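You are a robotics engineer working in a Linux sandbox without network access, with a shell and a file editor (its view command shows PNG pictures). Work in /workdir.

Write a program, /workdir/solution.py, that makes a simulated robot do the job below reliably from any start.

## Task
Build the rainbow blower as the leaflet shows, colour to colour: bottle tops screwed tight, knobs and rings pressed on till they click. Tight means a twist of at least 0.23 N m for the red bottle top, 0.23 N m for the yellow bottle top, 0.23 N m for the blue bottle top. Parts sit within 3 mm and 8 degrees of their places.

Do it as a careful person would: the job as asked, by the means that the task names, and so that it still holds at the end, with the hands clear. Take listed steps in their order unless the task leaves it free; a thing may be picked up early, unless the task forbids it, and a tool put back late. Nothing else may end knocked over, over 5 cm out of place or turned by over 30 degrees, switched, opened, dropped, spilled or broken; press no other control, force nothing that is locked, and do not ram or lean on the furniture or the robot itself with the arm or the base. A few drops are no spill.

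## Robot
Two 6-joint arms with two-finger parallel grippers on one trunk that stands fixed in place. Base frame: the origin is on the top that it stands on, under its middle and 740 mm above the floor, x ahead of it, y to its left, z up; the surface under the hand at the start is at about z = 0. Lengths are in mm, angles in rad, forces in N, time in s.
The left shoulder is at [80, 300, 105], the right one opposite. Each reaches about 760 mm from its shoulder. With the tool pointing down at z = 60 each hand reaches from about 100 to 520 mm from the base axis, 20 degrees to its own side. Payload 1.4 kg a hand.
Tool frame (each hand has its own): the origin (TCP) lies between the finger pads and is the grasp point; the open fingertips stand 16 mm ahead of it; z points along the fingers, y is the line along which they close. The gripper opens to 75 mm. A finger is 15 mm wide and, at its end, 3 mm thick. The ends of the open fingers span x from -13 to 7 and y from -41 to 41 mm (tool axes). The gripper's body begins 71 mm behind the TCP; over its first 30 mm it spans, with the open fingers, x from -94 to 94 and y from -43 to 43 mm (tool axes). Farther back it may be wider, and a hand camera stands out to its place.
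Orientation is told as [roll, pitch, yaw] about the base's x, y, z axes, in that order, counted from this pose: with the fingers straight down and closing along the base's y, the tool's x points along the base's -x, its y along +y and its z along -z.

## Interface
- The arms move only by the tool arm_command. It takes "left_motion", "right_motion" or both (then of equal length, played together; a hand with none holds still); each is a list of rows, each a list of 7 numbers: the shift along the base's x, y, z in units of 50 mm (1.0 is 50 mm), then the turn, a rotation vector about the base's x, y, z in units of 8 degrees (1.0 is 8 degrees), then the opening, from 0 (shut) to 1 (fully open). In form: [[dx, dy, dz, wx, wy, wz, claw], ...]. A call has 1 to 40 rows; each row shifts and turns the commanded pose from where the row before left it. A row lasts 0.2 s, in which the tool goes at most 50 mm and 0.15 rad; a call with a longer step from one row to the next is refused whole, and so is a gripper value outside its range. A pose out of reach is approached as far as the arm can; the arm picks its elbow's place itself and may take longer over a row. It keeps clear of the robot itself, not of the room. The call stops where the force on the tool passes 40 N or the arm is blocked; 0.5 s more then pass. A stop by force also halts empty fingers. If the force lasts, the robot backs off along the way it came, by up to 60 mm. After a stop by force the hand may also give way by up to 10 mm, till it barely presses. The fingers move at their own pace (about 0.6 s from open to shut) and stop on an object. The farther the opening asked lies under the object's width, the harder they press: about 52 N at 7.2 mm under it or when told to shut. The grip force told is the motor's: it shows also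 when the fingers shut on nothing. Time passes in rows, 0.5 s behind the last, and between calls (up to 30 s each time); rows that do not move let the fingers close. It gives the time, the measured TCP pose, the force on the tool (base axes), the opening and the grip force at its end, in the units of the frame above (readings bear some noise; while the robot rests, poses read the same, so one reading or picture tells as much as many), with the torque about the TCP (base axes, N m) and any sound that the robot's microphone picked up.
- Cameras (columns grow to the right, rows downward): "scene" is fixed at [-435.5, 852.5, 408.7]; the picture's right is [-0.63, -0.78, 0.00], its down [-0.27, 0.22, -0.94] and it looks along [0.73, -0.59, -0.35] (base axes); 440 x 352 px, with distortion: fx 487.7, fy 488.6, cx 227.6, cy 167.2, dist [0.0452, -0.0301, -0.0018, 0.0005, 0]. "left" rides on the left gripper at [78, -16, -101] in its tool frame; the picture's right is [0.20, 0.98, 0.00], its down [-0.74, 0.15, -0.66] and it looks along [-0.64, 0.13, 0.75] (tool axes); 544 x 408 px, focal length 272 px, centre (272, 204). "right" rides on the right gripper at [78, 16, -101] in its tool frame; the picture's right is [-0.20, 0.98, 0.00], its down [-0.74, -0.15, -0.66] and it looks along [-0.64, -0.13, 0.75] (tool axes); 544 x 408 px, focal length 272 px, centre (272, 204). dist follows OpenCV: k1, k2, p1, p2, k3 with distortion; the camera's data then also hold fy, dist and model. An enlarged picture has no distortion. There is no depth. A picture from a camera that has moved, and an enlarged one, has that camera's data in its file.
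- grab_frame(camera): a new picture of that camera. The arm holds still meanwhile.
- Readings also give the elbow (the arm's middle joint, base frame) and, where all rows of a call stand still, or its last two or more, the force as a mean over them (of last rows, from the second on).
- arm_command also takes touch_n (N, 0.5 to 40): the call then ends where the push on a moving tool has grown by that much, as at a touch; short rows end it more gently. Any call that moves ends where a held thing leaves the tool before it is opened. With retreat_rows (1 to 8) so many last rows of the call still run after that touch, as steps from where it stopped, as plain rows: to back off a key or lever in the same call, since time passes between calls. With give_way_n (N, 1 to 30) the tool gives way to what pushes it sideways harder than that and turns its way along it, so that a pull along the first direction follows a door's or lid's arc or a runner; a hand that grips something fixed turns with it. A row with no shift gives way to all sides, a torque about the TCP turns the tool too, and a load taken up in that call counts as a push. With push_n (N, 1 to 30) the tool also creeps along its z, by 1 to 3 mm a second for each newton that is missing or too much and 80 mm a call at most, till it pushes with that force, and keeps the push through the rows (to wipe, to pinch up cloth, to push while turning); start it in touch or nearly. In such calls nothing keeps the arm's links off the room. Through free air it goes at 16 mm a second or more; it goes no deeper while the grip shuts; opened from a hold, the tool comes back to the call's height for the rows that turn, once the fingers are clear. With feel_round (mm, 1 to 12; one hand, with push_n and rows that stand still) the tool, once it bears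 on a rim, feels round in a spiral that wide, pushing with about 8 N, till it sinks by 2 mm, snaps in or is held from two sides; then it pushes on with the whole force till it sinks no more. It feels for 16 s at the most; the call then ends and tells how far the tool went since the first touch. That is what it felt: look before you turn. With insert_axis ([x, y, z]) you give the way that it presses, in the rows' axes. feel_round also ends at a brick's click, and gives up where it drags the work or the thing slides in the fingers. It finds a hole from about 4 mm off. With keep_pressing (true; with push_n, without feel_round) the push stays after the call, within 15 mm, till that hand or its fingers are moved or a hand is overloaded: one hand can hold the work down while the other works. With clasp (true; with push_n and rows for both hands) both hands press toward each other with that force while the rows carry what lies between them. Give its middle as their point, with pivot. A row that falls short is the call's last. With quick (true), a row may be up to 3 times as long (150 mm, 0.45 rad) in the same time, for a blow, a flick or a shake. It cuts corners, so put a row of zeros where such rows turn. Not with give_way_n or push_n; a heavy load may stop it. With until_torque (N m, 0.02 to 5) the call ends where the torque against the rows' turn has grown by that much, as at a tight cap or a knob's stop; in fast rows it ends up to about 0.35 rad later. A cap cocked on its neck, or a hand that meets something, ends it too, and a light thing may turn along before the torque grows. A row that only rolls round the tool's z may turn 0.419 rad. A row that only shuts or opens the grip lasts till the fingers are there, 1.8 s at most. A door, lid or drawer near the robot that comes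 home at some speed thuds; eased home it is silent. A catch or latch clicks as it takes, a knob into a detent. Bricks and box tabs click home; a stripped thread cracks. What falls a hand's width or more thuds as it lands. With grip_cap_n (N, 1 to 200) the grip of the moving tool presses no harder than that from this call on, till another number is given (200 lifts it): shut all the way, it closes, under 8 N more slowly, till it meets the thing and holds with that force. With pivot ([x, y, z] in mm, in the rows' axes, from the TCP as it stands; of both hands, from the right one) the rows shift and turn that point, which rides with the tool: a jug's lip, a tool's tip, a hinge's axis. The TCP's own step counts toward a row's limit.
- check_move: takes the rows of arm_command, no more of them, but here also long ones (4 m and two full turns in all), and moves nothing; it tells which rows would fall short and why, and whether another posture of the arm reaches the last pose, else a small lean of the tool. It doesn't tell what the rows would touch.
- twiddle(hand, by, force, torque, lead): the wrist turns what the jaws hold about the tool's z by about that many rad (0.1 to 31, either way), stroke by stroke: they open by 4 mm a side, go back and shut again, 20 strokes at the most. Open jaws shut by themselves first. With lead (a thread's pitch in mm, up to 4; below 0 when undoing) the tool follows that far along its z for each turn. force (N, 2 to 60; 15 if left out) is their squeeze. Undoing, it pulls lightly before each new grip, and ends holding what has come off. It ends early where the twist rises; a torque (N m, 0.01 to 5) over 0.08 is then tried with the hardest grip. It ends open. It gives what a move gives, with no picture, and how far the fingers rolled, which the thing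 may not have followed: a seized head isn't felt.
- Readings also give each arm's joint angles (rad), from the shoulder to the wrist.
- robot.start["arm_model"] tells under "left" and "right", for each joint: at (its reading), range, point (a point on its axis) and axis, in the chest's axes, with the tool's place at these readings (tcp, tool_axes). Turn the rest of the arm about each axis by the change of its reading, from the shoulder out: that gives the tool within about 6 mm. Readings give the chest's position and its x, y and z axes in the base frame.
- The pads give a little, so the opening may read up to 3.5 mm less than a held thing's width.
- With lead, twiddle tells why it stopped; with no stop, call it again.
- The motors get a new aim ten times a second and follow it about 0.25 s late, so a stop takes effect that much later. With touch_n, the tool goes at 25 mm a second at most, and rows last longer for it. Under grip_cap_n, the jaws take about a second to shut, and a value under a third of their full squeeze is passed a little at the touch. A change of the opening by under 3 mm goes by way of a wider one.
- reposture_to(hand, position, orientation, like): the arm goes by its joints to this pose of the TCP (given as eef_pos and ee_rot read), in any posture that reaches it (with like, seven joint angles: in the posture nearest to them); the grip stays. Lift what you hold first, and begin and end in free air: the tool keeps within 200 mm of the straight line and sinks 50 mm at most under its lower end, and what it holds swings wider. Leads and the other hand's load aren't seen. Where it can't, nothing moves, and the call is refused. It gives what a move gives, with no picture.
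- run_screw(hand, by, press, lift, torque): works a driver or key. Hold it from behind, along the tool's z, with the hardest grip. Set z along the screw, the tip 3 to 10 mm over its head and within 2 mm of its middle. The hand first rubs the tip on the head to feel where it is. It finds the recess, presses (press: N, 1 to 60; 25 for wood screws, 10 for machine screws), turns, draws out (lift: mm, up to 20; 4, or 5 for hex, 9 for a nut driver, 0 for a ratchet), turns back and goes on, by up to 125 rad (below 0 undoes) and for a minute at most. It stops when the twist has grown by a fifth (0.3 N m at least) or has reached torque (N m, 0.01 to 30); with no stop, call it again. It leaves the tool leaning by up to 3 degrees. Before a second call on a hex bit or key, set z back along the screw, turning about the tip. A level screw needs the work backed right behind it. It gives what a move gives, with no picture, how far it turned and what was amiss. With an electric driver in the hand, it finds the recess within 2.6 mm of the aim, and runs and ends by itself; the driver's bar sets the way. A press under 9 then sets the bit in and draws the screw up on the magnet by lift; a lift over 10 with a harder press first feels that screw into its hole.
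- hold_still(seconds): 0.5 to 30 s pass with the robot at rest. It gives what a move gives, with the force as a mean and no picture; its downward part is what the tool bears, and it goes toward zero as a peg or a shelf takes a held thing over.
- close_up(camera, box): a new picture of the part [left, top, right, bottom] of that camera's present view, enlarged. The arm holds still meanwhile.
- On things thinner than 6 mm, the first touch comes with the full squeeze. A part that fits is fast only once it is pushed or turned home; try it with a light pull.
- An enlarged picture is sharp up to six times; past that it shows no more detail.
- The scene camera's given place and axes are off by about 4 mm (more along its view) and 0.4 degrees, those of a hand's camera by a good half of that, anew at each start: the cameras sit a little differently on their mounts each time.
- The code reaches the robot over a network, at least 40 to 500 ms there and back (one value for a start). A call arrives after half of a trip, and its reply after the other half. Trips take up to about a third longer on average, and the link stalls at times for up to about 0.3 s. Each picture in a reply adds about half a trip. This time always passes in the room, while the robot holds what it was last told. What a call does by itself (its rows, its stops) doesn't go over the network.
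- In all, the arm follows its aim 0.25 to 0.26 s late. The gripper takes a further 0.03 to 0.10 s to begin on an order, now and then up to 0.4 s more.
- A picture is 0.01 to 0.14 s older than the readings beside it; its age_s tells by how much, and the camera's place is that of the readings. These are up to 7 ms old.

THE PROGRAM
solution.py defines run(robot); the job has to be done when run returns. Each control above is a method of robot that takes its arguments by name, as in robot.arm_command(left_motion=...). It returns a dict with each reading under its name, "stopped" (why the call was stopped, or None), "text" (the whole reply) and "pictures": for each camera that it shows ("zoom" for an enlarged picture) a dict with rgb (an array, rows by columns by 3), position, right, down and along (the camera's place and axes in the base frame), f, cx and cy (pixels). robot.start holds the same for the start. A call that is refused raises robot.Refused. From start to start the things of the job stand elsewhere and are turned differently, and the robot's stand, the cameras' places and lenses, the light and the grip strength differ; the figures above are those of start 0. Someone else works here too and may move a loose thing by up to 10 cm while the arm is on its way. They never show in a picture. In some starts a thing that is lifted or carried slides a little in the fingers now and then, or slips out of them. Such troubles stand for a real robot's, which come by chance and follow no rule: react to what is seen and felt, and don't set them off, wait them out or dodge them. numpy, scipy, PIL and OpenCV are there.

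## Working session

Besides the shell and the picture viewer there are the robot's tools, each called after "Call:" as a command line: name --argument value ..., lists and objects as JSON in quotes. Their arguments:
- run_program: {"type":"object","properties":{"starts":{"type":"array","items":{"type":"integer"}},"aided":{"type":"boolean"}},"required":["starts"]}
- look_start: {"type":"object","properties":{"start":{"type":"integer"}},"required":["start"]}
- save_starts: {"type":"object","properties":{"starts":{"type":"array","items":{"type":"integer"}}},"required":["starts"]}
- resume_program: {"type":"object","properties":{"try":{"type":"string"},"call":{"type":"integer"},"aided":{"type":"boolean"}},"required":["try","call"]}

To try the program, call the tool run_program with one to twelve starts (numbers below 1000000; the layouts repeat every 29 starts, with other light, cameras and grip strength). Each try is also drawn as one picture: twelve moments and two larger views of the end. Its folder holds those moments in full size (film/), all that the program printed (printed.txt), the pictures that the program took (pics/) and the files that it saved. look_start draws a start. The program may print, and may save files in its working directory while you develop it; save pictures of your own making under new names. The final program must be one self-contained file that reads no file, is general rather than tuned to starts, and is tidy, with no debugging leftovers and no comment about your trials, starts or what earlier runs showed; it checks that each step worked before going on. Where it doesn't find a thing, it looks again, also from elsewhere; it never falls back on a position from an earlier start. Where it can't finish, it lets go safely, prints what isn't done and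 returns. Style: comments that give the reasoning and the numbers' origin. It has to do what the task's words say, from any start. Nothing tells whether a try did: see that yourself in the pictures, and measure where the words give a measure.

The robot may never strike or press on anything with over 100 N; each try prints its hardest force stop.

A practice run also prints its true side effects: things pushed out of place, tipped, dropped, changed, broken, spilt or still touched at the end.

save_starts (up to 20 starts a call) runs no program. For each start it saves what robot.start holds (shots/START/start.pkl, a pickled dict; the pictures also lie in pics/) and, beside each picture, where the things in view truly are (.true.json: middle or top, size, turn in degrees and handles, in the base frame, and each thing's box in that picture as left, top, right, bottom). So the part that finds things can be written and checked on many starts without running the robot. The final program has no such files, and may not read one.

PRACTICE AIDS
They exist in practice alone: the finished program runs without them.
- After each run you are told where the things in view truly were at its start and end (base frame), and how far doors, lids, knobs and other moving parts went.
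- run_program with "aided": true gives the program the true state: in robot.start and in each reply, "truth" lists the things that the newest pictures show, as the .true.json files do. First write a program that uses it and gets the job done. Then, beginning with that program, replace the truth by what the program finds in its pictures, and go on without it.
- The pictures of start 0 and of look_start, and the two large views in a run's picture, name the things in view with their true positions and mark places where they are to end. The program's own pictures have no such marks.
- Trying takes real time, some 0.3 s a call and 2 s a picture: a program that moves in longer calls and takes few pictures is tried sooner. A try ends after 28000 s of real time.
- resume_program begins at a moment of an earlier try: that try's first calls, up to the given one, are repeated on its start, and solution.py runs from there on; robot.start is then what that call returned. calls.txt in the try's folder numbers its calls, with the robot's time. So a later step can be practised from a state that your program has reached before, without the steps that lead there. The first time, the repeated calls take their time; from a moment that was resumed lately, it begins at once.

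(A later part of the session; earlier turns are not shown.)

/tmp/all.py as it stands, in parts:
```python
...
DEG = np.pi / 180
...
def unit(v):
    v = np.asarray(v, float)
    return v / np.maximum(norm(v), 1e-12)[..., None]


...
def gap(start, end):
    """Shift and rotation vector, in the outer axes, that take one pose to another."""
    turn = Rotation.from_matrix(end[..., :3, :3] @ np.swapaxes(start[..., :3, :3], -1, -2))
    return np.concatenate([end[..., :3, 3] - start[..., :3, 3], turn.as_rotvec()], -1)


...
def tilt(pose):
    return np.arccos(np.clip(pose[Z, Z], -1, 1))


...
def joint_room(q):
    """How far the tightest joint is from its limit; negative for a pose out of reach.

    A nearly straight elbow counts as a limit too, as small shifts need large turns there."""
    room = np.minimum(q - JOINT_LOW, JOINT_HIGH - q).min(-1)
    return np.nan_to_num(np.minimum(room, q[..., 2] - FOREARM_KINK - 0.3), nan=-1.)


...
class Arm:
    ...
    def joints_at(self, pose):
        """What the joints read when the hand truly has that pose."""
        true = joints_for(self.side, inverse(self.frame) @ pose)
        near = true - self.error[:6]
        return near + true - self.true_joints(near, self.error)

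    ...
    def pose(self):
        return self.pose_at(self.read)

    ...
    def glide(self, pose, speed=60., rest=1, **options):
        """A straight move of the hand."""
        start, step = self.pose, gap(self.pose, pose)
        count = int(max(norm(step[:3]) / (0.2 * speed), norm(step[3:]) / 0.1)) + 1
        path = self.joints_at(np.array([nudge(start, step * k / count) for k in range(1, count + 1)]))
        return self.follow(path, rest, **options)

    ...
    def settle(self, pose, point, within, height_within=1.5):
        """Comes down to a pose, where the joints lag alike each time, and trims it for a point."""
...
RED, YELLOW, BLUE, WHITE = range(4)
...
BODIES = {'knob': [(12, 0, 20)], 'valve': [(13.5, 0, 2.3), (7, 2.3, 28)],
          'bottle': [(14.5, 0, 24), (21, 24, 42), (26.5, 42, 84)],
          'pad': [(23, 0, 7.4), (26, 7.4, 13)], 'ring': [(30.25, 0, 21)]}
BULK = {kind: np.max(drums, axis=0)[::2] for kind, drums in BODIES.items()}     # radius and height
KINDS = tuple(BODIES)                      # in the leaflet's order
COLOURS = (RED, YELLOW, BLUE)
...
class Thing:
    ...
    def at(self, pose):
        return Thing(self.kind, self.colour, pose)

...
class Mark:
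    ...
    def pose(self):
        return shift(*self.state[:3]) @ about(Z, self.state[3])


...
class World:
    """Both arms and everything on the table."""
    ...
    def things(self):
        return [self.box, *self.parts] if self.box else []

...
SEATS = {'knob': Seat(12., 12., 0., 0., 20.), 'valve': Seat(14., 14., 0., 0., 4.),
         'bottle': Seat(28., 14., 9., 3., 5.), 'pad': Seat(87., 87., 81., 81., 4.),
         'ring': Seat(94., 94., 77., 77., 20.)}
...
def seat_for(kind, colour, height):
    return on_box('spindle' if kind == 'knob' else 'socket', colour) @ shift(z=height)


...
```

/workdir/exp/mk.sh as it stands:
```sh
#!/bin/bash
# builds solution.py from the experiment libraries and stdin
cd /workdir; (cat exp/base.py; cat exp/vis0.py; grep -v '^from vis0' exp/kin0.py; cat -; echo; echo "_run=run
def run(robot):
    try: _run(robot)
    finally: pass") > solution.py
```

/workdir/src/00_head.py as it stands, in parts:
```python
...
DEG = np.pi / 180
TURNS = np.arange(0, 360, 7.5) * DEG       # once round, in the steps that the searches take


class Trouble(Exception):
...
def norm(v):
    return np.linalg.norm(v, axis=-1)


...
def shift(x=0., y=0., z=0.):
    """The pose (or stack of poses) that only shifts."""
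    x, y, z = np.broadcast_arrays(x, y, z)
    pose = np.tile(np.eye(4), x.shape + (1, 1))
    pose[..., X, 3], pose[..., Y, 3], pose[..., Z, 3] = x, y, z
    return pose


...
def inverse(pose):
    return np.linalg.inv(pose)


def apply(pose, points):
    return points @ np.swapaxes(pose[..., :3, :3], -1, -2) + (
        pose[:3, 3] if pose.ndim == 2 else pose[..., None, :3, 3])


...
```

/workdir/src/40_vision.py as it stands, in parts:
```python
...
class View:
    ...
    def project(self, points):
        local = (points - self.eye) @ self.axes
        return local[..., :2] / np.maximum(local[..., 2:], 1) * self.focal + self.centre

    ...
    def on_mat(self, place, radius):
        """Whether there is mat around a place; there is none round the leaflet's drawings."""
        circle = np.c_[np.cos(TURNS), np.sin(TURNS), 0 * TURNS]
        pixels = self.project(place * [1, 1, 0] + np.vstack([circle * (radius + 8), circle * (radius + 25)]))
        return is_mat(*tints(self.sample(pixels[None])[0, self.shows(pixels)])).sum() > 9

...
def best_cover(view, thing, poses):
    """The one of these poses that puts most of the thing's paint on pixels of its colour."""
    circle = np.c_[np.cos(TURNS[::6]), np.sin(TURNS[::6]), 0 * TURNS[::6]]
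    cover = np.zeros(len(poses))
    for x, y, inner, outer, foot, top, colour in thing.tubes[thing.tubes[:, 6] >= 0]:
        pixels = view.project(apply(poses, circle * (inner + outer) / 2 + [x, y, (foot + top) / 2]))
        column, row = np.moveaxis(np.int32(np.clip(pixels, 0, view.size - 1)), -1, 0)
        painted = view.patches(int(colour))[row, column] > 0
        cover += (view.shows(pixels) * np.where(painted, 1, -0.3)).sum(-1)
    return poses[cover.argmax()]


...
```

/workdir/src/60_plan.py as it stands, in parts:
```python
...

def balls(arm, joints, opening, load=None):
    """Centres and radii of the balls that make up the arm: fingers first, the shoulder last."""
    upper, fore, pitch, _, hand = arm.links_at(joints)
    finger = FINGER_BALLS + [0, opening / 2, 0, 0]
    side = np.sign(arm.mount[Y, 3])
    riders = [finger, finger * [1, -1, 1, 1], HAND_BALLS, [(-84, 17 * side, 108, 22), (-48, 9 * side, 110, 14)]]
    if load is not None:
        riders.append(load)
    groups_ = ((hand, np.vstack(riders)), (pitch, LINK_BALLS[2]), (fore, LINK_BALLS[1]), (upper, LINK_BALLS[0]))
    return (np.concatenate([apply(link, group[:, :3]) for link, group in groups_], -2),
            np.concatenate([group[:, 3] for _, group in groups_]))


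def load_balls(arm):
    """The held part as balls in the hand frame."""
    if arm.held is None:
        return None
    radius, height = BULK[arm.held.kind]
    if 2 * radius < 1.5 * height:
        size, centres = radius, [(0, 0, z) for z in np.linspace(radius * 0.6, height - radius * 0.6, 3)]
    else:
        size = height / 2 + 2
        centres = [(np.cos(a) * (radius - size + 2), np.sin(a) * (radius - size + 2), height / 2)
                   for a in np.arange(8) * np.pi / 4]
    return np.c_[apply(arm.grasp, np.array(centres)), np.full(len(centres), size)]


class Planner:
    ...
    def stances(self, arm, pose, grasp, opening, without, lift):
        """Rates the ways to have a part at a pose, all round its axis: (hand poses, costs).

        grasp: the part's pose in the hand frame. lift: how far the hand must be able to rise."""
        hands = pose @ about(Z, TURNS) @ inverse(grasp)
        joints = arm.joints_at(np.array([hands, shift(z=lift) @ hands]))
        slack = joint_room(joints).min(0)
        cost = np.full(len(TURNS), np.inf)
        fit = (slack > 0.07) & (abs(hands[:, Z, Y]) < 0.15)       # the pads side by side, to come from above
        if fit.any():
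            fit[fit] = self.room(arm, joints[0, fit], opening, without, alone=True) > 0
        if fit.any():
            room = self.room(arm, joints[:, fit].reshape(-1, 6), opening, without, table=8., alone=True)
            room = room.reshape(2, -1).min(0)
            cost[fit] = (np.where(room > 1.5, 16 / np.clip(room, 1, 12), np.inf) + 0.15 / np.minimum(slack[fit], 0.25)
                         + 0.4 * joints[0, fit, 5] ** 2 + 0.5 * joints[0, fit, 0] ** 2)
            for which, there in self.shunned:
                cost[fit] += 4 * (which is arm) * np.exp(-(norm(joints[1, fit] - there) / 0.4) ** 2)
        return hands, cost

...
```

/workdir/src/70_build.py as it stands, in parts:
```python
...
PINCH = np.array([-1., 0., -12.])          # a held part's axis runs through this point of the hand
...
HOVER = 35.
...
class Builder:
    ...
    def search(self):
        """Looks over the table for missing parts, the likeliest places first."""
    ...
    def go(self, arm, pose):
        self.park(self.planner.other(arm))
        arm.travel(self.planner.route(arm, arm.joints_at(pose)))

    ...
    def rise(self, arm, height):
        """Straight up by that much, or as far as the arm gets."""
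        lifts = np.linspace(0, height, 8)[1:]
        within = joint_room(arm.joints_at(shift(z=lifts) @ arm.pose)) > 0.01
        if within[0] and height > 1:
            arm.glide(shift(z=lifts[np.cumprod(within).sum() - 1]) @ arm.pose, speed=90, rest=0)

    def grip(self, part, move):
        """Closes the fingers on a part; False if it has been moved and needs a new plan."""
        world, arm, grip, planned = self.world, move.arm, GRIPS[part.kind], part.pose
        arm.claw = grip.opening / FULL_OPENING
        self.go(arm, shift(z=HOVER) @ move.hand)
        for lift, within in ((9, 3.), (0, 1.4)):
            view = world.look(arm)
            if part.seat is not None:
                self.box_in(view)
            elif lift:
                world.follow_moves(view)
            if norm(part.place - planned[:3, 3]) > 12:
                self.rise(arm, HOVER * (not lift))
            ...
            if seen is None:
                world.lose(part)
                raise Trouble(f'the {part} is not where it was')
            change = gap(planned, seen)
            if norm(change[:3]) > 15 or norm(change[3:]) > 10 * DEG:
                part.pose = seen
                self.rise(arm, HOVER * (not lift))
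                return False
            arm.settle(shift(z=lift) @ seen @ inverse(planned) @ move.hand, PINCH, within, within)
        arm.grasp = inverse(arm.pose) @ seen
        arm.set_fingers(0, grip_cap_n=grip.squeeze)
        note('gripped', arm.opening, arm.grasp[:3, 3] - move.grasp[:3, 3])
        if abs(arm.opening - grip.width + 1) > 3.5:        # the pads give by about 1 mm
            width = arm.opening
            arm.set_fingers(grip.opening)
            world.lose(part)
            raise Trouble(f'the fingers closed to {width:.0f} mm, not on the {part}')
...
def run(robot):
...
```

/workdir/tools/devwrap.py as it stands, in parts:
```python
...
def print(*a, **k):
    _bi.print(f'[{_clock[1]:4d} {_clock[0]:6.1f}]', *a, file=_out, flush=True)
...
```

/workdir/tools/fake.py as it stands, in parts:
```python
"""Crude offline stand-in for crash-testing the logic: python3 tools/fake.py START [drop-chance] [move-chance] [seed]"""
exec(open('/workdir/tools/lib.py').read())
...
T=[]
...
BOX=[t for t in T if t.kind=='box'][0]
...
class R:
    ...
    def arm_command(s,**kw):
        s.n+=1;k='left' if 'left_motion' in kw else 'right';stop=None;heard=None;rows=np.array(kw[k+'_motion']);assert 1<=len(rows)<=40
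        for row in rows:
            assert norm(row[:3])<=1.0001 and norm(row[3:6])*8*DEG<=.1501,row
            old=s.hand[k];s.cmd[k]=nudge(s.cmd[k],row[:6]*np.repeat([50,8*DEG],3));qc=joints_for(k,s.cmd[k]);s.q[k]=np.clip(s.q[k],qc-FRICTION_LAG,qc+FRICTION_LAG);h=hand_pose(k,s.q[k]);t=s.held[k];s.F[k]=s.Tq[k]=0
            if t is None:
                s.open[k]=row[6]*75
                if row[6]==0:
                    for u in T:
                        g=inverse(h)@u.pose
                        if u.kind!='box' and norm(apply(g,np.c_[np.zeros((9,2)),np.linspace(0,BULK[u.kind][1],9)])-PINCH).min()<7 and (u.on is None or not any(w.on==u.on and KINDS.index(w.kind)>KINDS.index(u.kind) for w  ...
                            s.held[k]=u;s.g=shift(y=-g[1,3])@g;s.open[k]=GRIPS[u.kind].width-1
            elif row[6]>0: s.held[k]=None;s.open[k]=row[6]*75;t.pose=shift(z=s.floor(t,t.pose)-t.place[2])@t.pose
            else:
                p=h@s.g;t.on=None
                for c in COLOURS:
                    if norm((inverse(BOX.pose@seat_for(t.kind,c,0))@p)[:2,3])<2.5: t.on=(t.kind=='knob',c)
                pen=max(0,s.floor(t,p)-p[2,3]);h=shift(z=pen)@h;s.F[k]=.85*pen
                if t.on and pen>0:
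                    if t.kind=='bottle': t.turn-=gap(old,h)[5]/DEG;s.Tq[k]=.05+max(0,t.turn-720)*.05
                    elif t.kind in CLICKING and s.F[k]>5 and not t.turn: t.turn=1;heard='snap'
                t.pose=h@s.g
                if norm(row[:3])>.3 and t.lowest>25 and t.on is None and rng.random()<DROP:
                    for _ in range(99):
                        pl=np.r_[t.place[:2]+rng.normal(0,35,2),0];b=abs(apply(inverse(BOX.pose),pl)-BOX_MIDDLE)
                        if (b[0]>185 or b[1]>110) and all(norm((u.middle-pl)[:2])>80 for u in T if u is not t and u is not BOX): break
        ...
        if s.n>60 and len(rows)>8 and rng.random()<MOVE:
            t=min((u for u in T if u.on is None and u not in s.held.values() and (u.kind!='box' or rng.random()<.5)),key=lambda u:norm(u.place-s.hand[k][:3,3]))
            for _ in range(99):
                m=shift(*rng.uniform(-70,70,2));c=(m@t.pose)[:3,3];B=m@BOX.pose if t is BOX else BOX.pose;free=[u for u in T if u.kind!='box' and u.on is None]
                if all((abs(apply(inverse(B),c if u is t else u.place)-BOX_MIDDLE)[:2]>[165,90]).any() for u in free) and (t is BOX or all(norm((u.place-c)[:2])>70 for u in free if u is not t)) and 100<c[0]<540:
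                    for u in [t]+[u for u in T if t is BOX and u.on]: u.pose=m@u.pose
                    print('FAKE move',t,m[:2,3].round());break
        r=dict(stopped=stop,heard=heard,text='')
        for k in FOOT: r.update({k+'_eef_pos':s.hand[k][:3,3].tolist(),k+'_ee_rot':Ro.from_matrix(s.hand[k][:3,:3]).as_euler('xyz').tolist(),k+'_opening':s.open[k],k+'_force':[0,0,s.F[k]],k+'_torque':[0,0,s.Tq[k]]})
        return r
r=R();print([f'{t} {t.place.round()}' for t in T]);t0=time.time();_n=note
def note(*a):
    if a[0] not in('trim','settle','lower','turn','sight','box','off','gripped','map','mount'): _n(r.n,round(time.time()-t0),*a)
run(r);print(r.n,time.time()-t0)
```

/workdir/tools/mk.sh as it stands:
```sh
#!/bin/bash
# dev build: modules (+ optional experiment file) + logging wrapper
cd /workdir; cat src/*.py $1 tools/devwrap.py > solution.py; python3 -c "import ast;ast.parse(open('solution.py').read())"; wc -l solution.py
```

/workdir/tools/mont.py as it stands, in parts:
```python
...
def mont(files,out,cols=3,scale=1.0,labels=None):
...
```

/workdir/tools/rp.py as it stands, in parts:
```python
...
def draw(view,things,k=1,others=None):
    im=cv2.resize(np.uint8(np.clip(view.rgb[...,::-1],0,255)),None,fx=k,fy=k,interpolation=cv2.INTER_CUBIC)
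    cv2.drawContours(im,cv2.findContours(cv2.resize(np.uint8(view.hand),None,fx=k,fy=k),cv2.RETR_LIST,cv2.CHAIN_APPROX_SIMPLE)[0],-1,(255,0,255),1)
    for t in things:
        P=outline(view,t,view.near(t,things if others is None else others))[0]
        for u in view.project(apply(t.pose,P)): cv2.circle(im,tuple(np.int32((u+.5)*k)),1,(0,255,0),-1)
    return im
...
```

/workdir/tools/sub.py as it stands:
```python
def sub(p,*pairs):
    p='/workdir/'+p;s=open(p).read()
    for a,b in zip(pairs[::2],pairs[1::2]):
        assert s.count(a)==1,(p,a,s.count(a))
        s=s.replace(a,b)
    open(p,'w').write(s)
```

```bash
cd /workdir && head -c 900 /tmp/f8.txt; echo; grep -v "peek" /tmp/f8.txt | cut -c1-200 | sed -n 2,25p; echo; head -c 900 /tmp/f15.txt; grep -v "peek" /tmp/f15.txt | cut -c1-200 | sed -n 2,90p
```

```text
['air box [322.  50.   0.]', 'check valve [140. 364.   0.]', 'red terry pad [162. -17.   0.]', 'check valve [ 72. 140.   0.]', 'yellow terry pad [ 255. -164.    0.]', 'check valve [518. 189.   0.]', 'blue terry pad [ 262. -317.    0.]', 'red knob [ 468. -223.    0.]', 'red bottle top [ 505. -147.    0.]', 'red clamp ring [424. 290.   0.]', 'yellow knob [ 403. -166.    0.]', 'yellow bottle top [396. 174.   8.]', 'yellow clamp ring [159. 133.   0.]', 'blue knob [ 182. -102.    0.]', 'blue bottle top [528. 374.   0.]', 'blue clamp ring [269. 264.   0.]']
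  . 52 19 STEP knob red
  . 52 19 peek left 377.66 [-0.35, -0.02, 1.67, 1.14, 0.0, -0.61]
  . 55 24 anyhow yellow bottle top [(1.98, 32, 8), (1.98, 32, 8), (1.97, 32, 8), (1.97, 32, 8), (1.51, 148, 114)] [[-0.34, -0.41, 0.85], [396.13, 174.07, 7.87]]
  . 55 24 choose 4.76 right 22 [467.76, -223.03, 0.01] None
  . 83 26 confirm [1.05, -0.98,
  . 52 19 STEP knob red
  . 55 24 anyhow yellow bottle top [(1.98, 32, 8), (1.98, 32, 8), (1.97, 32, 8), (1.97, 32, 8), (1.51, 148, 114)] [[-0.34, -0.41, 0.85], [396.13, 174.07, 7.87]]
  . 55 24 choose 4.76 right 22 [467.76, -223.03, 0.01] None
  . 83 26 confirm [1.05, -0.98, -0.24] 0.63
  . 83 26 STEP knob yellow
  . 83 27 choose 4.5 right 15 [402.83, -166.07, 0.0] None
  . 110 29 confirm [1.35, -1.23, -0.4] 0.87
  . 110 29 STEP knob blue
  . 110 30 choose 4.81 right 15 [181.95, -102.11, 0.02] None
TROUBLE blue knob: the blue knob is not seen in its place
TROUBLE blue knob: it has not been found
TROUBLE blue knob: it has not been found
TROUBLE blue knob: it has not been found
  . 252 54 STEP knob blue
TROUBLE blue knob: it has not been found
TROUBLE blue knob: it has not been found
TROUBLE blue knob: it has not been found
TROUBLE blue knob: it has not been found
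Not done: blue knob, red valve, yellow valve, blue valve, red bottle, yellow bottle, blue bottle, red pad, yellow pad, blue pad, red ring, yellow ring, blue ring
396 79.47468757629395

['air box [264.  79.   0.]', 'check valve [299. 309.   0.]', 'red terry pad [ 201. -231.    0.]', 'check valve [475. 322.   0.]', 'yellow terry pad [ 396. -107.    0.]', 'check valve [132. 256.   0.]', 'blue terry pad [135. -69.   0.]', 'red bottle top [394.  39.  26.]', 'red clamp ring [379. 314.   0.]', 'yellow knob [ 198. -118.    0.]', 'yellow bottle top [107.  78.   0.]', 'yellow clamp ring [ 50. 487.   0.]', 'blue knob [ 302. -192.    0.]', 'blue bottle top [462. 413.   0.]', 'blue clamp ring [204. 383.   0.]', 'red knob [ 273. -259.    0.]']
  . 52 16 STEP knob red
  . 52 16 peek left 746.83 [-0.7, 0.22, 1.41, 1.17, -0.0, -0.61]
  . 55 20 anyhow red bottle top [(2.09, 90, 27), (2.08, 90, 27), (2.08, 90, 27), (2.08, 90, 27), (1.99, 90, 27)] [[-0.64, -0.77, 0.0], [393.84, 39.64, 27.0]]
  . 55 20 choose 5.21 right 22 [272.98, -258.91, 0.04] None
  . 83 23 confirm [0.83, -0.24, -0.06]  . 52 16 STEP knob red
  . 55 20 anyhow red bottle top [(2.09, 90, 27), (2.08, 90, 27), (2.08, 90, 27), (2.08, 90, 27), (1.99, 90, 27)] [[-0.64, -0.77, 0.0], [393.84, 39.64, 27.0]]
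  . 55 20 choose 5.21 right 22 [272.98, -258.91, 0.04] None
  . 83 23 confirm [0.83, -0.24, -0.06] 0.44
  . 83 23 STEP knob yellow
  . 83 23 choose 5.04 right 15 [197.98, -118.01, 0.01] None
  . 110 27 confirm [1.41, -0.52, -0.4] 0.83
  . 110 27 STEP knob blue
  . 110 27 choose 4.58 right 15 [302.0, -191.96, 0.02] None
  . 137 30 confirm [1.33, -1.15, -0.48] 0.32
  . 137 30 STEP valve red
  . 137 30 choose 4.04 left 15 [298.99, 308.97, -0.04] None
  . 165 33 confirm [-0.92, -1.07, -0.77] 0.37
  . 165 33 STEP valve yellow
  . 165 33 choose 4.23 left 15 [474.91, 321.89, -0.04] None
  . 192 36 confirm [-1.21, -0.77, -0.69] 0.42
  . 192 36 STEP valve blue
  . 192 36 choose 13.64 left 28 [131.96, 256.04, 0.0] [[0.0, 0.0, 1.0], [300.0, -136.0, 0.0]]
  . 211 39 choose 4.52 right 15 [299.88, -135.54, 0.0] None
  . 239 42 confirm [0.67, -0.5, -0.61] 0.34
  . 239 42 STEP bottle red
  . 239 42 choose 12.97 right 60 [393.84, 39.64, 27.0] [[0.0, 0.0, 1.0], [400.0, 64.0, 0.0]]
TROUBLE red bottle: there is no room for the red bottle top there
TROUBLE red bottle: there is no room for the red bottle top there
TROUBLE red bottle: there is no room for the red bottle top there
TROUBLE red bottle: there is no room for the red bottle top there
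TROUBLE Withdrawing: there is no room for the red bottle top there
TROUBLE Withdrawing: there is no room for the red bottle top there
TROUBLE Withdrawing: there is no room for the red bottle top there
  . 293 48 STEP bottle yellow
  . 293 48 choose 5.3 left 0 [107.0, 78.1, -0.02] None
  . 326 52 regrip 3.09 left 8
  . 346 54 regrip 3.09 left 8
TROUBLE yellow bottle: the yellow bottle top is not where it was
  . 357 63 anyhow yellow bottle top [(2.03, 1, 0), (1.8, 179, 125), (1.39, 6, 16), (1.2, 21, 3), (1.07, 103, 43)] [[0.02, -0.0, 1.0], [260.6, 82.27, 0.17]]
  . 357 63 choose 4.73 left 0 [260.6, 82.27, 0.17] None
  . 392 66 regrip 3.09 left 8
TROUBLE yellow bottle: the yellow bottle top binds after 300 degrees
  . 407 68 regrip 3.29 left 8
  . 410 69 regrip 3.29 left 8
TROUBLE yellow bottle: the yellow bottle top binds after 330 degrees
  . 424 71 regrip 3.59 left 15
TROUBLE yellow bottle: the yellow bottle top is not where it was
  . 428 71 STEP bottle blue
  . 464 78 choose 6.17 left 15 [461.95, 412.75, 0.03] None
  . 500 86 anyhow yellow bottle top [(0.68, 90, 27), (0.67, 152, 115), (0.6, 89, 30), (0.6, 105, 79), (0.6, 107, 47)] [[-0.56, -0.83, -0.01], [302.86, 112.14, 26.71]]
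  . 533 92 regrip 4.18 right 8
  . 556 100 anyhow yellow bottle top [(0.69, 85, 23), (0.68, 91, 26), (0.68, 63, 12), (0.61, 105, 79), (0.57, 3, 32)] [[0.48, 0.87, 0.09], [236.5, 6.86, 22.52]]
  . 571 103 regrip 3.87 left 8
TROUBLE blue bottle: the blue bottle top is not where it was
  . 584 112 anyhow blue bottle top [(1.99, 1, 1), (1.78, 179, 126), (1.49, 1, 1), (1.28, 10, -1), (1.25, 32, 7)] [[-0.0, 0.01, 1.0], [260.79, -19.28, 0.69]]
  . 589 114 regrip 2.7 right 8
  . 592 115 regrip 3.29 right 8
TROUBLE blue bottle: the blue bottle top is not where it was
  . 605 125 anyhow blue bottle top [(2.03, 1, 0), (1.83, 179, 125), (1.48, 1, 1), (1.39, 10, -2), (1.19, 153, 91)] [[0.01, 0.01, 1.0], [260.71, -19.31, -0.0]]
  . 609 127 regrip 3.4 left 8
  . 612 128 regrip 3.79 left 15
TROUBLE blue bottle: the blue bottle top is not where it was
  . 625 137 anyhow blue bottle top [(1.99, 1, 1), (1.78, 179, 126), (1.49, 1, 1), (1.28, 10, -1), (1.25, 32, 7)] [[-0.0, 0.01, 1.0], [260.79, -19.28, 0.69]]
  . 629 139 regrip 3.4 left 8
  . 632 140 regrip 3.79 left 15
TROUBLE blue bottle: the blue bottle top is not where it was
  . 636 141 STEP bottle red
  . 646 149 anyhow blue bottle top [(2.03, 1, 0), (1.83, 179, 125), (1.48, 1, 1), (1.38, 10, -2), (1.19, 153, 92)] [[0.01, 0.01, 1.0], [260.71, -19.31, 0.03]]
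  . 651 151 choose 5.19 left 8 [399.72, 64.77, -0.01] None
  . 684 153 regrip 3.09 left 8
TROUBLE red bottle: the red bottle top is not where it was
  . 690 161 anyhow red bottle top [(1.94, 0, 0), (1.77, 1, 0), (1.7, 179, 125), (1.41, 1, 0), (1.0, 156, 105)] [[0.0, -0.01, 1.0], [263.11, 175.66, -0.09]]
  . 704 170 anyhow yellow bottle top [(1.14, 57, 19), (1.11, 4, -6), (1.07, 53, 46), (0.69, 90, 26), (0.64, 34, 38)] [[0.22, 0.81, 0.55], [251.36, 15.44, 18.51]]
  . 704 170 regrip 3.4 left 8
  . 708 171 regrip 2.89 left 8
TROUBLE red bottle: the red bottle top is not where it was
  . 714 178 anyhow red bottle top [(1.94, 0, 0), (1.92, 1, 0), (1.7, 179, 125), (1.41, 1, 0), (1.0, 156, 105)] [[0.0, -0.01, 1.0], [263.11, 175.66, -0.09]]
  . 727 182 regrip 3.4 left 8
  . 731 183 regrip 3.2 left 15
TROUBLE red bottle: the red bottle top is not where it was
  . 737 189 anyhow red bottle top [(1.94, 0, 0), (1.91, 1, 0), (1.7, 179, 125), (1.41, 0, 0), (0.99, 156, 106)] [[0.0, -0.01, 1.0], [263.1, 175.66, -0.09]]
  . 750 194 regrip 3.4 left 8
  . 754 195 regrip 3.48 left 8
TROUBLE red bottle: the red bottle top is not where it was
  . 758 195 STEP bottle yellow
  . 777 206 anyhow red bottle top [(2.02, 0, 0), (1.22, 6, 25), (1.16, 22, 7), (1.13, 100, 40), (1.13, 34, 12)] [[0.01, 0.0, 1.0], [262.96, 175.07, 0.05]]
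TROUBLE yellow bottle: it has not been found
TROUBLE yellow bottle: it has not been found
  . 836 222 anyhow yellow bottle top [(1.03, 137, 115), (0.69, 90, 26), (0.68, 106, 49), (0.63, 62, 15), (0.6, 85, 27)] [[-0.07, -0.68, -0.73], [256.64, 111.8, 115.05]]
TROUBLE yellow bottle: it has not been found
  . 891 236 anyhow yellow bottle top [(1.96, 1, 1), (1.83, 179, 120), (1.79, 3, 24), (0.69, 143, 79), (0.63, 143, 81)] [[-0.01, 0.0, 1.0], [266.63, 77.32, 0.94]]
  . 891 237 regrip 3.4 left 8
  . 895 237 regrip 2.89 left 8
```

```bash
cd /workdir && python3 - <<'E'
exec(open('tools/sub.py').read())
sub('src/60_plan.py',
"""    radius, height = BULK[arm.held.kind]
    if 2 * radius < 1.5 * height:
        size, centres = radius, [(0, 0, z) for z in np.linspace(radius * 0.6, height - radius * 0.6, 3)]
    else:
        size = height / 2 + 2
        centres = [(np.cos(a) * (radius - size + 2), np.sin(a) * (radius - size + 2), height / 2)
                   for a in np.arange(8) * np.pi / 4]
    return np.c_[apply(arm.grasp, np.array(centres)), np.full(len(centres), size)]
""","""    load = []
    for radius, foot, top in BODIES[arm.held.kind]:
        size = min(radius, (top - foot) / 2) + 2
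        centres = apply(arm.grasp, CIRCLE[::6] * (radius - size + 3) + [0, 0, (foot + top) / 2])
        load += [(*centre, size) for centre in centres]
    return np.array(load)
""")
sub('src/00_head.py',"""searches take
""","""searches take
CIRCLE = np.c_[np.cos(TURNS), np.sin(TURNS), 0 * TURNS]
""")
sub('src/40_vision.py',"""        circle = np.c_[np.cos(TURNS), np.sin(TURNS), 0 * TURNS]
        pixels = self.project(place * [1, 1, 0] + np.vstack([circle * (radius + 8), circle * (radius + 25)]))
""","""        pixels = self.project(place * [1, 1, 0] + np.vstack([CIRCLE * (radius + 8), CIRCLE * (radius + 25)]))
""","""    circle = np.c_[np.cos(TURNS[::6]), np.sin(TURNS[::6]), 0 * TURNS[::6]]
""","","apply(poses, circle * (inner","apply(poses, CIRCLE[::6] * (inner")
sub('tools/fake.py',"""                p=h@s.g;t.on=None
                for c in COLOURS:
                    if norm((inverse(BOX.pose@seat_for(t.kind,c,0))@p)[:2,3])<2.5: t.on=(t.kind=='knob',c)
""","""                p=h@s.g;was=t.on;t.on=None
                for c in COLOURS:
                    o=(inverse(BOX.pose@seat_for(t.kind,c,0))@p)[:3,3]
                    if o[2]<SEATS[t.kind].rim and norm(o[:2])<(9 if was else 2.5):
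                        if not was: print('FAKE in',o.round(1))
                        t.on=(t.kind=='knob',c);fix=-BOX.pose[:3,:2]@o[:2];h=shift(*fix)@h;p=h@s.g;s.side=3*fix[:2]
""","""k+'_force':[0,0,s.F[k]]""","""k+'_force':[*s.side,s.F[k]]""","s.F[k]=s.Tq[k]=0\n","s.F[k]=s.Tq[k]=0;s.side=[0,0]\n",
"if a[0] not in('trim',","if a[0] not in('peek','trim',")
E
(timeout 570 python3 tools/fake.py 8 > /tmp/f8.txt 2>&1 & timeout 570 python3 tools/fake.py 15 > /tmp/f15.txt 2>&1; wait); for f in /tmp/f8.txt /tmp/f15.txt; do grep -v "STEP" $f | cut -c1-160 | tail -n +2 | head -70; echo; done
```

```text
  . 55 23 anyhow yellow bottle top [(1.98, 32, 8), (1.98, 32, 8), (1.97, 32, 8), (1.97, 32, 8), (1.51, 148, 114)] [[-0.34, -0.41, 0.85], [396.13, 174.07, 7.87]]
  . 55 23 choose 4.76 right 22 [467.76, -223.03, 0.01] None
FAKE in [-0.1 -0.5 10.9]
  . 83 26 confirm [-0.05, -0.01, 0.08] 0.46
  . 83 26 choose 4.5 right 15 [402.83, -166.07, 0.0] None
FAKE in [ 0.  -0.5 11. ]
  . 110 29 confirm [0.04, -0.02, 0.15] 0.83
  . 110 29 choose 4.81 right 15 [181.95, -102.11, 0.02] None
FAKE in [ 0.  -0.1 10.9]
  . 137 33 confirm [-0.08, 0.07, 0.04] 0.16
  . 137 33 choose 4.62 left 22 [517.87, 188.79, -0.08] None
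FAKE in [-0.1 -0.3 12.3]
  . 165 36 confirm [0.04, -0.13, 0.12] 0.63
  . 165 37 choose 5.32 left 8 [71.99, 139.95, -0.0] None
FAKE in [-0.3  0.2 12.8]
  . 192 40 confirm [-0.19, -0.38, 0.58] 0.29
  . 192 40 choose 7.09 left 0 [139.98, 363.9, 0.01] None
FAKE in [ 0.  -0.  12.9]
  . 219 43 confirm [0.16, -0.09, 0.24] 0.23
  . 219 43 choose 8.97 right 38 [504.71, -147.11, -0.08] None
FAKE in [-0.2 -0.1 12.8]
  . 247 44 regrip 3.79 left 8
  . 268 46 regrip 3.09 left 8
  . 288 48 regrip 2.89 left 8
  . 315 50 confirm [-0.15, 0.06, -0.37] 1.3
TROUBLE yellow bottle: neither arm can get it to its place
TROUBLE yellow bottle: neither arm can get it to its place
TROUBLE yellow bottle: neither arm can get it to its place
TROUBLE yellow bottle: neither arm can get it to its place
  . 317 50 choose 7.09 left 22 [527.85, 373.82, -0.29] None
FAKE in [-0.   0.1 13. ]
  . 346 52 regrip 4.57 right 8
  . 366 54 regrip 3.79 right 15
  . 385 56 regrip 3.68 right 8
  . 409 58 regrip 3.68 right 8
  . 428 60 confirm [0.18, -0.05, -0.06] 0.54
TROUBLE yellow bottle: neither arm can get it to its place
TROUBLE yellow bottle: neither arm can get it to its place
TROUBLE yellow bottle: neither arm can get it to its place
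TROUBLE yellow bottle: neither arm can get it to its place
Not done: yellow bottle, red pad, yellow pad, blue pad, red ring, yellow ring, blue ring
430 60.90383505821228

  . 55 20 anyhow red bottle top [(2.09, 90, 27), (2.08, 90, 27), (2.08, 90, 27), (2.08, 90, 27), (1.99, 90, 27)] [[-0.64, -0.77, 0.0], [393.84, 39.64, 27.0]]
  . 55 20 choose 5.21 right 22 [272.98, -258.91, 0.04] None
FAKE in [-0.1 -0.1 11.1]
  . 83 22 confirm [-0.06, 0.04, 0.02] 0.48
  . 83 23 choose 5.04 right 15 [197.98, -118.01, 0.01] None
FAKE in [-0.1 -0.  10.9]
  . 110 26 confirm [-0.05, 0.03, 0.04] 0.16
  . 110 26 choose 4.58 right 15 [302.0, -191.96, 0.02] None
FAKE in [-0.3 -0.4 10.9]
  . 137 29 confirm [-0.09, 0.07, 0.02] 0.37
  . 137 29 choose 4.04 left 15 [298.99, 308.97, -0.04] None
FAKE in [ 0.2  0.3 12.4]
  . 165 32 confirm [-0.08, -0.2, 0.16] 0.62
  . 165 32 choose 4.23 left 15 [474.91, 321.89, -0.04] None
FAKE in [ 0.2  0.2 12.7]
  . 192 35 confirm [-0.16, -0.21, 0.27] 0.51
  . 192 36 choose 13.64 left 28 [131.96, 256.04, 0.0] [[0.0, 0.0, 1.0], [300.0, -136.0, 0.0]]
  . 211 38 choose 4.52 right 15 [299.88, -135.54, 0.0] None
FAKE in [-0.2 -0.1 13. ]
  . 239 41 confirm [0.16, -0.17, 0.23] 0.4
  . 239 42 choose 12.97 right 60 [393.84, 39.64, 27.0] [[0.0, 0.0, 1.0], [400.0, 64.0, 0.0]]
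  . 258 44 choose 5.24 left 8 [399.99, 63.99, 0.0] None
FAKE in [-0.1 -0.1 13.5]
  . 291 46 regrip 3.09 left 8
  . 311 47 regrip 2.89 left 8
  . 331 49 regrip 2.89 left 8
  . 355 50 confirm [0.02, -0.06, -0.61] 1.27
  . 355 51 choose 5.3 left 0 [107.0, 78.1, -0.02] None
FAKE in [-0.1  0.2 12.9]
  . 387 54 regrip 3.09 left 8
  . 407 56 regrip 3.09 left 8
  . 427 58 regrip 2.89 left 8
  . 452 61 confirm [-0.08, -0.16, -0.08] 0.61
  . 452 61 choose 6.17 left 15 [461.95, 412.75, 0.03] None
FAKE in [-0.1  0.7 14. ]
  . 482 63 regrip 4.07 left 8
  . 500 64 regrip 3.87 left 8
  . 518 66 regrip 3.87 left 8
  . 541 67 regrip 3.79 left 15
  . 558 69 confirm [0.13, -0.53, 0.84] 0.88
  . 558 69 choose 6.35 left 38 [201.06, -230.96, -0.01] None
FAKE in [-0.3  0.5 86.7]
  . 583 71 confirm [0.46, -0.31, -1.24] 0.38
  . 583 71 choose 5.04 right 22 [395.93, -106.98, -0.09] None
FAKE in [ 0.6  2.2 86.4]
  . 608 73 confirm [-0.48, -1.61, 0.6] 0.82
  . 608 74 choose 5.42 right 15 [134.92, -68.92, 0.01] None
FAKE in [ 0.2  1.6 86.7]
  . 632 77 confirm [-1.12, -1.17, 0.75] 0.45
  . 632 77 choose 4.23 left 15 [378.98, 313.97, 0.02] None
FAKE in [-0.5  1.1 91.9]
  . 661 79 confirm [0.0, -0.53, -1.59] 0.57
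  . 661 79 choose 5.77 left 15 [50.15, 486.83, 0.0] None
FAKE in [ 0.4  0.9 93.8]
  . 689 82 confirm [-0.21, -0.12, 0.09] 1.28
  . 689 82 choose 4.86 left 15 [204.02, 382.98, 0.02] None
FAKE in [ 0.2  0.2 93.2]
  . 717 85 confirm [-0.29, -0.35, 0.46] 0.12
The blower is built.
718 84.91174602508545
```

```bash
cd /workdir && python3 - <<'E'
exec(open('tools/sub.py').read())
sub('src/60_plan.py',
"""def balls(arm""","""def backed_off(hand, way):
    \"\"\"The hand that far up, as steeply as it can go with a part still between its open pads.\"\"\"
    across = hand[..., :3, Y]
    return shift(*(way * unit([0, 0, 1] - across[..., 2:] * across)).T) @ hand


def balls(arm""",
"np.array([hands, shift(z=lift) @ hands])","np.array([hands, backed_off(hands, lift)])",
"""(abs(hands[:, Z, Y]) < 0.15)       # the pads side by side, to come from above
""","""(abs(hands[:, Z, Y]) < 0.55)
""",
"""+ 0.4 * joints[0, fit, 5] ** 2 + 0.5 * joints[0, fit, 0] ** 2)""","""+ 0.4 * joints[0, fit, 5] ** 2 + 0.5 * joints[0, fit, 0] ** 2
                         + 8 * hands[fit, Z, Y] ** 2)         # best with the pads side by side""")
sub('src/70_build.py',
"self.go(arm, shift(z=HOVER) @ move.hand)","self.go(arm, backed_off(move.hand, HOVER))",
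"arm.settle(shift(z=lift) @ seen @ inverse(planned) @ move.hand, PINCH","arm.settle(backed_off(seen @ inverse(planned) @ move.hand, lift), PINCH",
"""        lifts = np.linspace(0, height, 8)[1:]
        within = joint_room(arm.joints_at(shift(z=lifts) @ arm.pose)) > 0.01
        if within[0] and height > 1:
            arm.glide(shift(z=lifts[np.cumprod(within).sum() - 1]) @ arm.pose, speed=90, rest=0)
""","""        poses = np.array([shift(z=lift) @ arm.pose if arm.held else backed_off(arm.pose, lift)
                          for lift in np.linspace(0, height, 8)[1:]])
        within = joint_room(arm.joints_at(poses)) > 0.01
        if within[0] and height > 1:
            arm.glide(poses[np.cumprod(within).sum() - 1], speed=90, rest=0)
""","Straight up by that much, or","Up by that much, or")
s=open('tools/fake.py').read()
s=s.replace("run(r);print(r.n","""import os
if os.environ.get('FROM'):
    _survey=Builder.survey
    def survey(b):
        _survey(b);b.search()
        for kind in KINDS[:int(os.environ['FROM'])]:
            for c in COLOURS:
                for L_,own in((b.world.parts,1),(T,0)):
                    p=[p for p in L_ if p.kind==kind and p.colour in(c,WHITE) and p.seat is None][0];p.seat=seat_for(kind,c,SEATS[kind].home);p.fast=True
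                    p.pose=(b.world.box if own else BOX).pose@p.seat;p.on=(kind=='knob',c)
    Builder.survey=survey
if os.environ.get('DBG'):
    _sb=World.sight_box;_s=World.sight;VV=[]
    def sb(w,view,*a,**k):
        p=_sb(w,view,*a,**k);h=r.hand[view.arm.side]@inverse(view.hand_pose)
        if p is not None and view.arm.held: c=view.arm.held.colour%3;print('   seat err',(inverse(BOX.pose@seat_for('pad',c,87))@h@p@seat_for('pad',c,87))[:3,3].round(1),(gap(BOX.pose,h@p)[3:]/DEG).round(1));VV.append(draw(view,[w.box.at(p)]+[t for t in w.things[1:] if t.fast]))
        return p
    def si(w,view,part,*a):
        p=_s(w,view,part,*a);h=r.hand[view.arm.side]@inverse(view.hand_pose);t=r.held[view.arm.side]
        if p is not None and t: print('   part err',(BOX.pose[:3,:3].T@gap(t.pose,h@p)[:3]).round(1),round(tilt(inverse(t.pose)@h@p)/DEG,1))
        return p
    World.sight_box=sb;World.sight=si
run(r)
if os.environ.get('DBG'): mont(VV[:6],'view/a.png',3,1)
print(r.n""")
open('tools/fake.py','w').write(s)
E
FROM=3 DBG=1 timeout 570 python3 tools/fake.py 15 2>&1 | tail -n +2 | cut -c1-150
```

```text
  . 55 19 anyhow red bottle top [(2.09, 90, 27), (2.08, 90, 27), (2.08, 90, 27), (2.08, 90, 27), (1.99, 90, 27)] [[-0.64, -0.77, 0.0], [393.84, 39.64,
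  . 55 19 STEP pad red
  . 55 19 choose 6.35 left 38 [201.06, -230.96, -0.01] None
   part err [0.1 0.2 0.1] 0.1
   seat err [0.1 0.  0.2] [-0. -0. -0.]
   part err [0.2 0.2 0.1] 0.1
   seat err [0.1 0.  0.2] [-0. -0. -0.]
FAKE in [-0.2 -0.2 86. ]
  . 80 22 confirm [0.12, 0.16, -0.21] 0.23
  . 80 22 STEP pad yellow
  . 80 22 choose 5.04 right 22 [395.93, -106.98, -0.09] None
   part err [ 0.1 -0.  -0.1] 0.1
   seat err [ 0.1  0.  -0. ] [-0.  -0.1 -0. ]
   part err [ 0.1 -0.  -0. ] 0.0
   seat err [ 0.2 -0.   0.1] [-0.1 -0.1  0. ]
FAKE in [-0.1 -0.2 86.2]
  . 106 24 confirm [0.04, -0.02, 0.0] 0.29
  . 106 24 STEP pad blue
  . 106 25 choose 5.42 right 15 [134.92, -68.92, 0.01] None
   part err [ 0.1 -0.   0. ] 0.1
   seat err [ 0.1 -0.  -0.1] [-0.  -0.1 -0. ]
   part err [ 0.1 -0.  -0. ] 0.1
   seat err [ 0.1 -0.1  0.1] [-0.1 -0.1 -0. ]
FAKE in [-0.1  0.1 85.3]
  . 131 28 confirm [0.04, -0.06, 0.09] 0.63
  . 131 28 STEP ring red
  . 131 28 choose 4.23 left 15 [378.98, 313.97, 0.02] None
   part err [0.1 0.2 0. ] 0.1
   seat err [0.1 0.1 0.2] [-0.  -0.1 -0. ]
   part err [0.1 0.2 0. ] 0.1
   seat err [0.1 0.1 0.1] [-0. -0. -0.]
FAKE in [-0.1 -0.2 93.1]
  . 160 30 confirm [-0.03, -0.06, 0.05] 0.27
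  . 160 30 STEP ring yellow
  . 160 30 choose 5.77 left 15 [50.15, 486.83, 0.0] None
   part err [0.1 0.1 0.1] 0.1
   seat err [ 0.2  0.1 -0. ] [-0.1 -0.  -0. ]
   part err [0.1 0.1 0.1] 0.1
   seat err [ 0.2  0.1 -0. ] [-0.1 -0.  -0. ]
FAKE in [-0.1 -0.1 93.4]
  . 188 33 confirm [-0.1, -0.06, 0.14] 0.13
  . 188 33 STEP ring blue
  . 188 33 choose 4.86 left 15 [204.02, 382.98, 0.02] None
   part err [0.1 0.  0.1] 0.0
   seat err [0.2 0.  0.1] [-0.  -0.   0.1]
   part err [0.1 0.  0.1] 0.1
   seat err [ 0.2  0.1 -0. ] [-0.  0. -0.]
FAKE in [ 0.1 -0.1 92.9]
  . 216 36 confirm [-0.03, -0.03, -0.02] 0.13
The blower is built.
217 35.74522948265076
```

View /workdir/view/a.png

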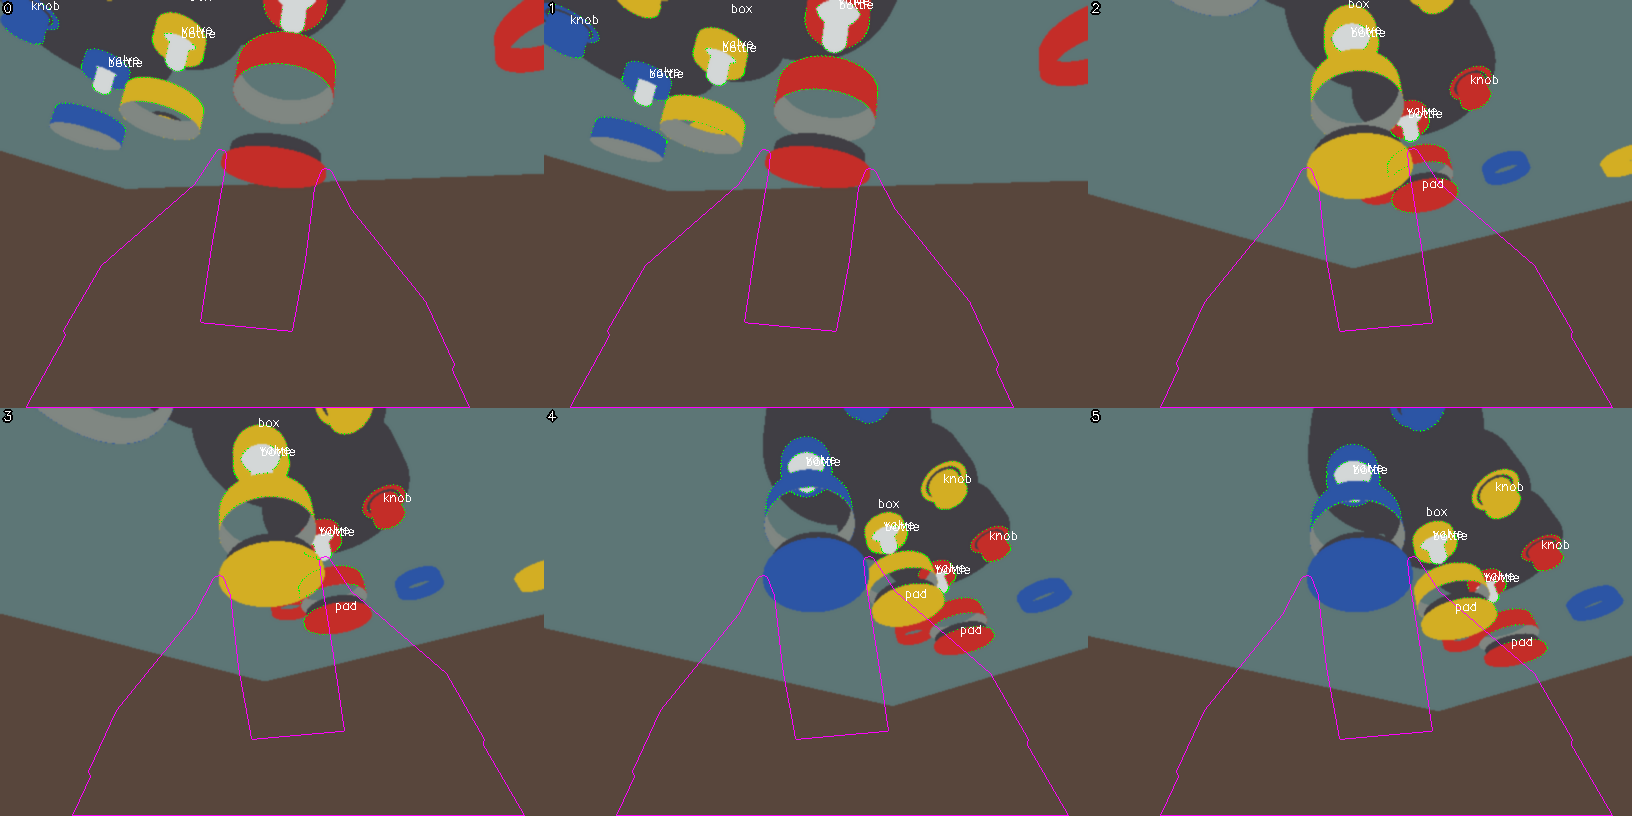

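```bash
cd /workdir && (timeout 500 python3 tools/fake.py 8 > /tmp/f8.txt 2>&1 & python3 tools/plans.py 8 21 15 19 > /tmp/p1.txt 2>&1; wait); grep -v "STEP\|FAKE in\|confirm" /tmp/f8.txt | cut -c1-160 | tail -n +2; cat /tmp/p1.txt; tools/mk.sh; cp solution.py runs/020_solution.py
```

```text
  . 55 22 anyhow yellow bottle top [(1.98, 32, 8), (1.98, 32, 8), (1.97, 32, 8), (1.97, 32, 8), (1.51, 148, 114)] [[-0.34, -0.41, 0.85], [396.13, 174.07, 7.87]]
  . 55 22 choose 4.76 right 22 [467.76, -223.03, 0.01] None
  . 83 24 choose 4.5 right 15 [402.83, -166.07, 0.0] None
  . 110 27 choose 4.81 right 15 [181.95, -102.11, 0.02] None
  . 137 30 choose 4.62 left 22 [517.87, 188.79, -0.08] None
  . 165 33 choose 5.32 left 8 [71.99, 139.95, -0.0] None
  . 192 36 choose 7.09 left 0 [139.98, 363.9, 0.01] None
  . 219 38 choose 8.97 right 38 [504.71, -147.11, -0.08] None
  . 247 39 regrip 3.79 left 8
  . 268 42 regrip 3.09 left 8
  . 288 43 regrip 2.89 left 8
  . 315 45 choose 7.07 left 0 [396.13, 174.07, 7.87] None
  . 347 48 regrip 3.68 left 8
  . 366 50 regrip 3.59 left 15
  . 385 51 regrip 3.48 left 8
  . 411 54 choose 7.09 left 22 [527.85, 373.82, -0.29] None
  . 440 56 regrip 4.57 right 8
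  . 460 58 regrip 3.79 right 15
  . 479 59 regrip 3.68 right 8
  . 499 61 regrip 3.59 right 15
  . 519 63 choose 5.11 left 15 [161.94, -17.06, -0.03] None
  . 545 66 choose 4.94 right 22 [254.9, -163.98, -0.02] None
  . 570 68 choose 4.51 right 15 [261.88, -316.88, -0.0] None
  . 595 70 choose 4.22 left 15 [423.88, 289.76, -0.01] None
  . 624 72 choose 4.93 left 15 [158.9, 132.89, 0.01] None
TROUBLE yellow ring: the yellow clamp ring sits 3 mm and 1 degrees off
  . 651 75 regrip 2.84 left 22
  . 670 77 choose 4.72 left 22 [268.92, 263.83, 0.01] None
  . 711 80 regrip 2.63 left 22
TROUBLE blue ring: the left arm has no free way
  . 712 81 regrip 2.97 left 22
TROUBLE blue ring: the blue clamp ring is not where it was
TROUBLE blue ring: it has not been found
TROUBLE blue ring: it has not been found
TROUBLE blue ring: it has not been found
  . 837 108 anyhow blue clamp ring [(1.79, 179, 23), (1.74, 0, 0), (0.72, 107, 31), (0.72, 100, 29), (0.45, 137, 36)] [[0.01, 0.0, -1.0], [326.05, -47.9, 22.99]
TROUBLE blue ring: neither arm can get it to its place
TROUBLE blue ring: neither arm can get it to its place
TROUBLE blue ring: neither arm can get it to its place
Not done: blue ring
838 107.87052774429321
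8 k0:5r22 k1:4r14 k2:5r14 v0:5l22 v1:5l8 v2:7l0 b0:9r38 b1:15l-59R b2:7l22 p0:5l14 p1:5r22 p2:5r14 r0:4l14 r1:5l14 r2:5l22 4
21 k0:5r14 k1:5r14 k2:20r-28R v0:4l8 v1:4l14 v2:5l8 b0:6l8 b1:7l29 b2:6l14 p0:6l29 p1:5r22 p2:5r14 r0:5l22 r1:5l14 r2:5l14 4
15 knob0:**it has no** k1:5r14 k2:5r14 v0:4l14 v1:4l14 v2:13l-28R b0:14r-59R b1:5l0 b2:6l14 p0:6l38 p1:5r22 p2:5r14 r0:4l14 r1:6l14 r2:5l14 5
19 k0:6r0 k1:7r0 k2:4r14 v0:4l14 v1:4l14 v2:5r22 b0:8r22 b1:7l22 b2:6r14 p0:5r22 p1:5r14 p2:4r14 r0:4l14 r1:5r22 r2:5l29 4
2081 solution.py
```

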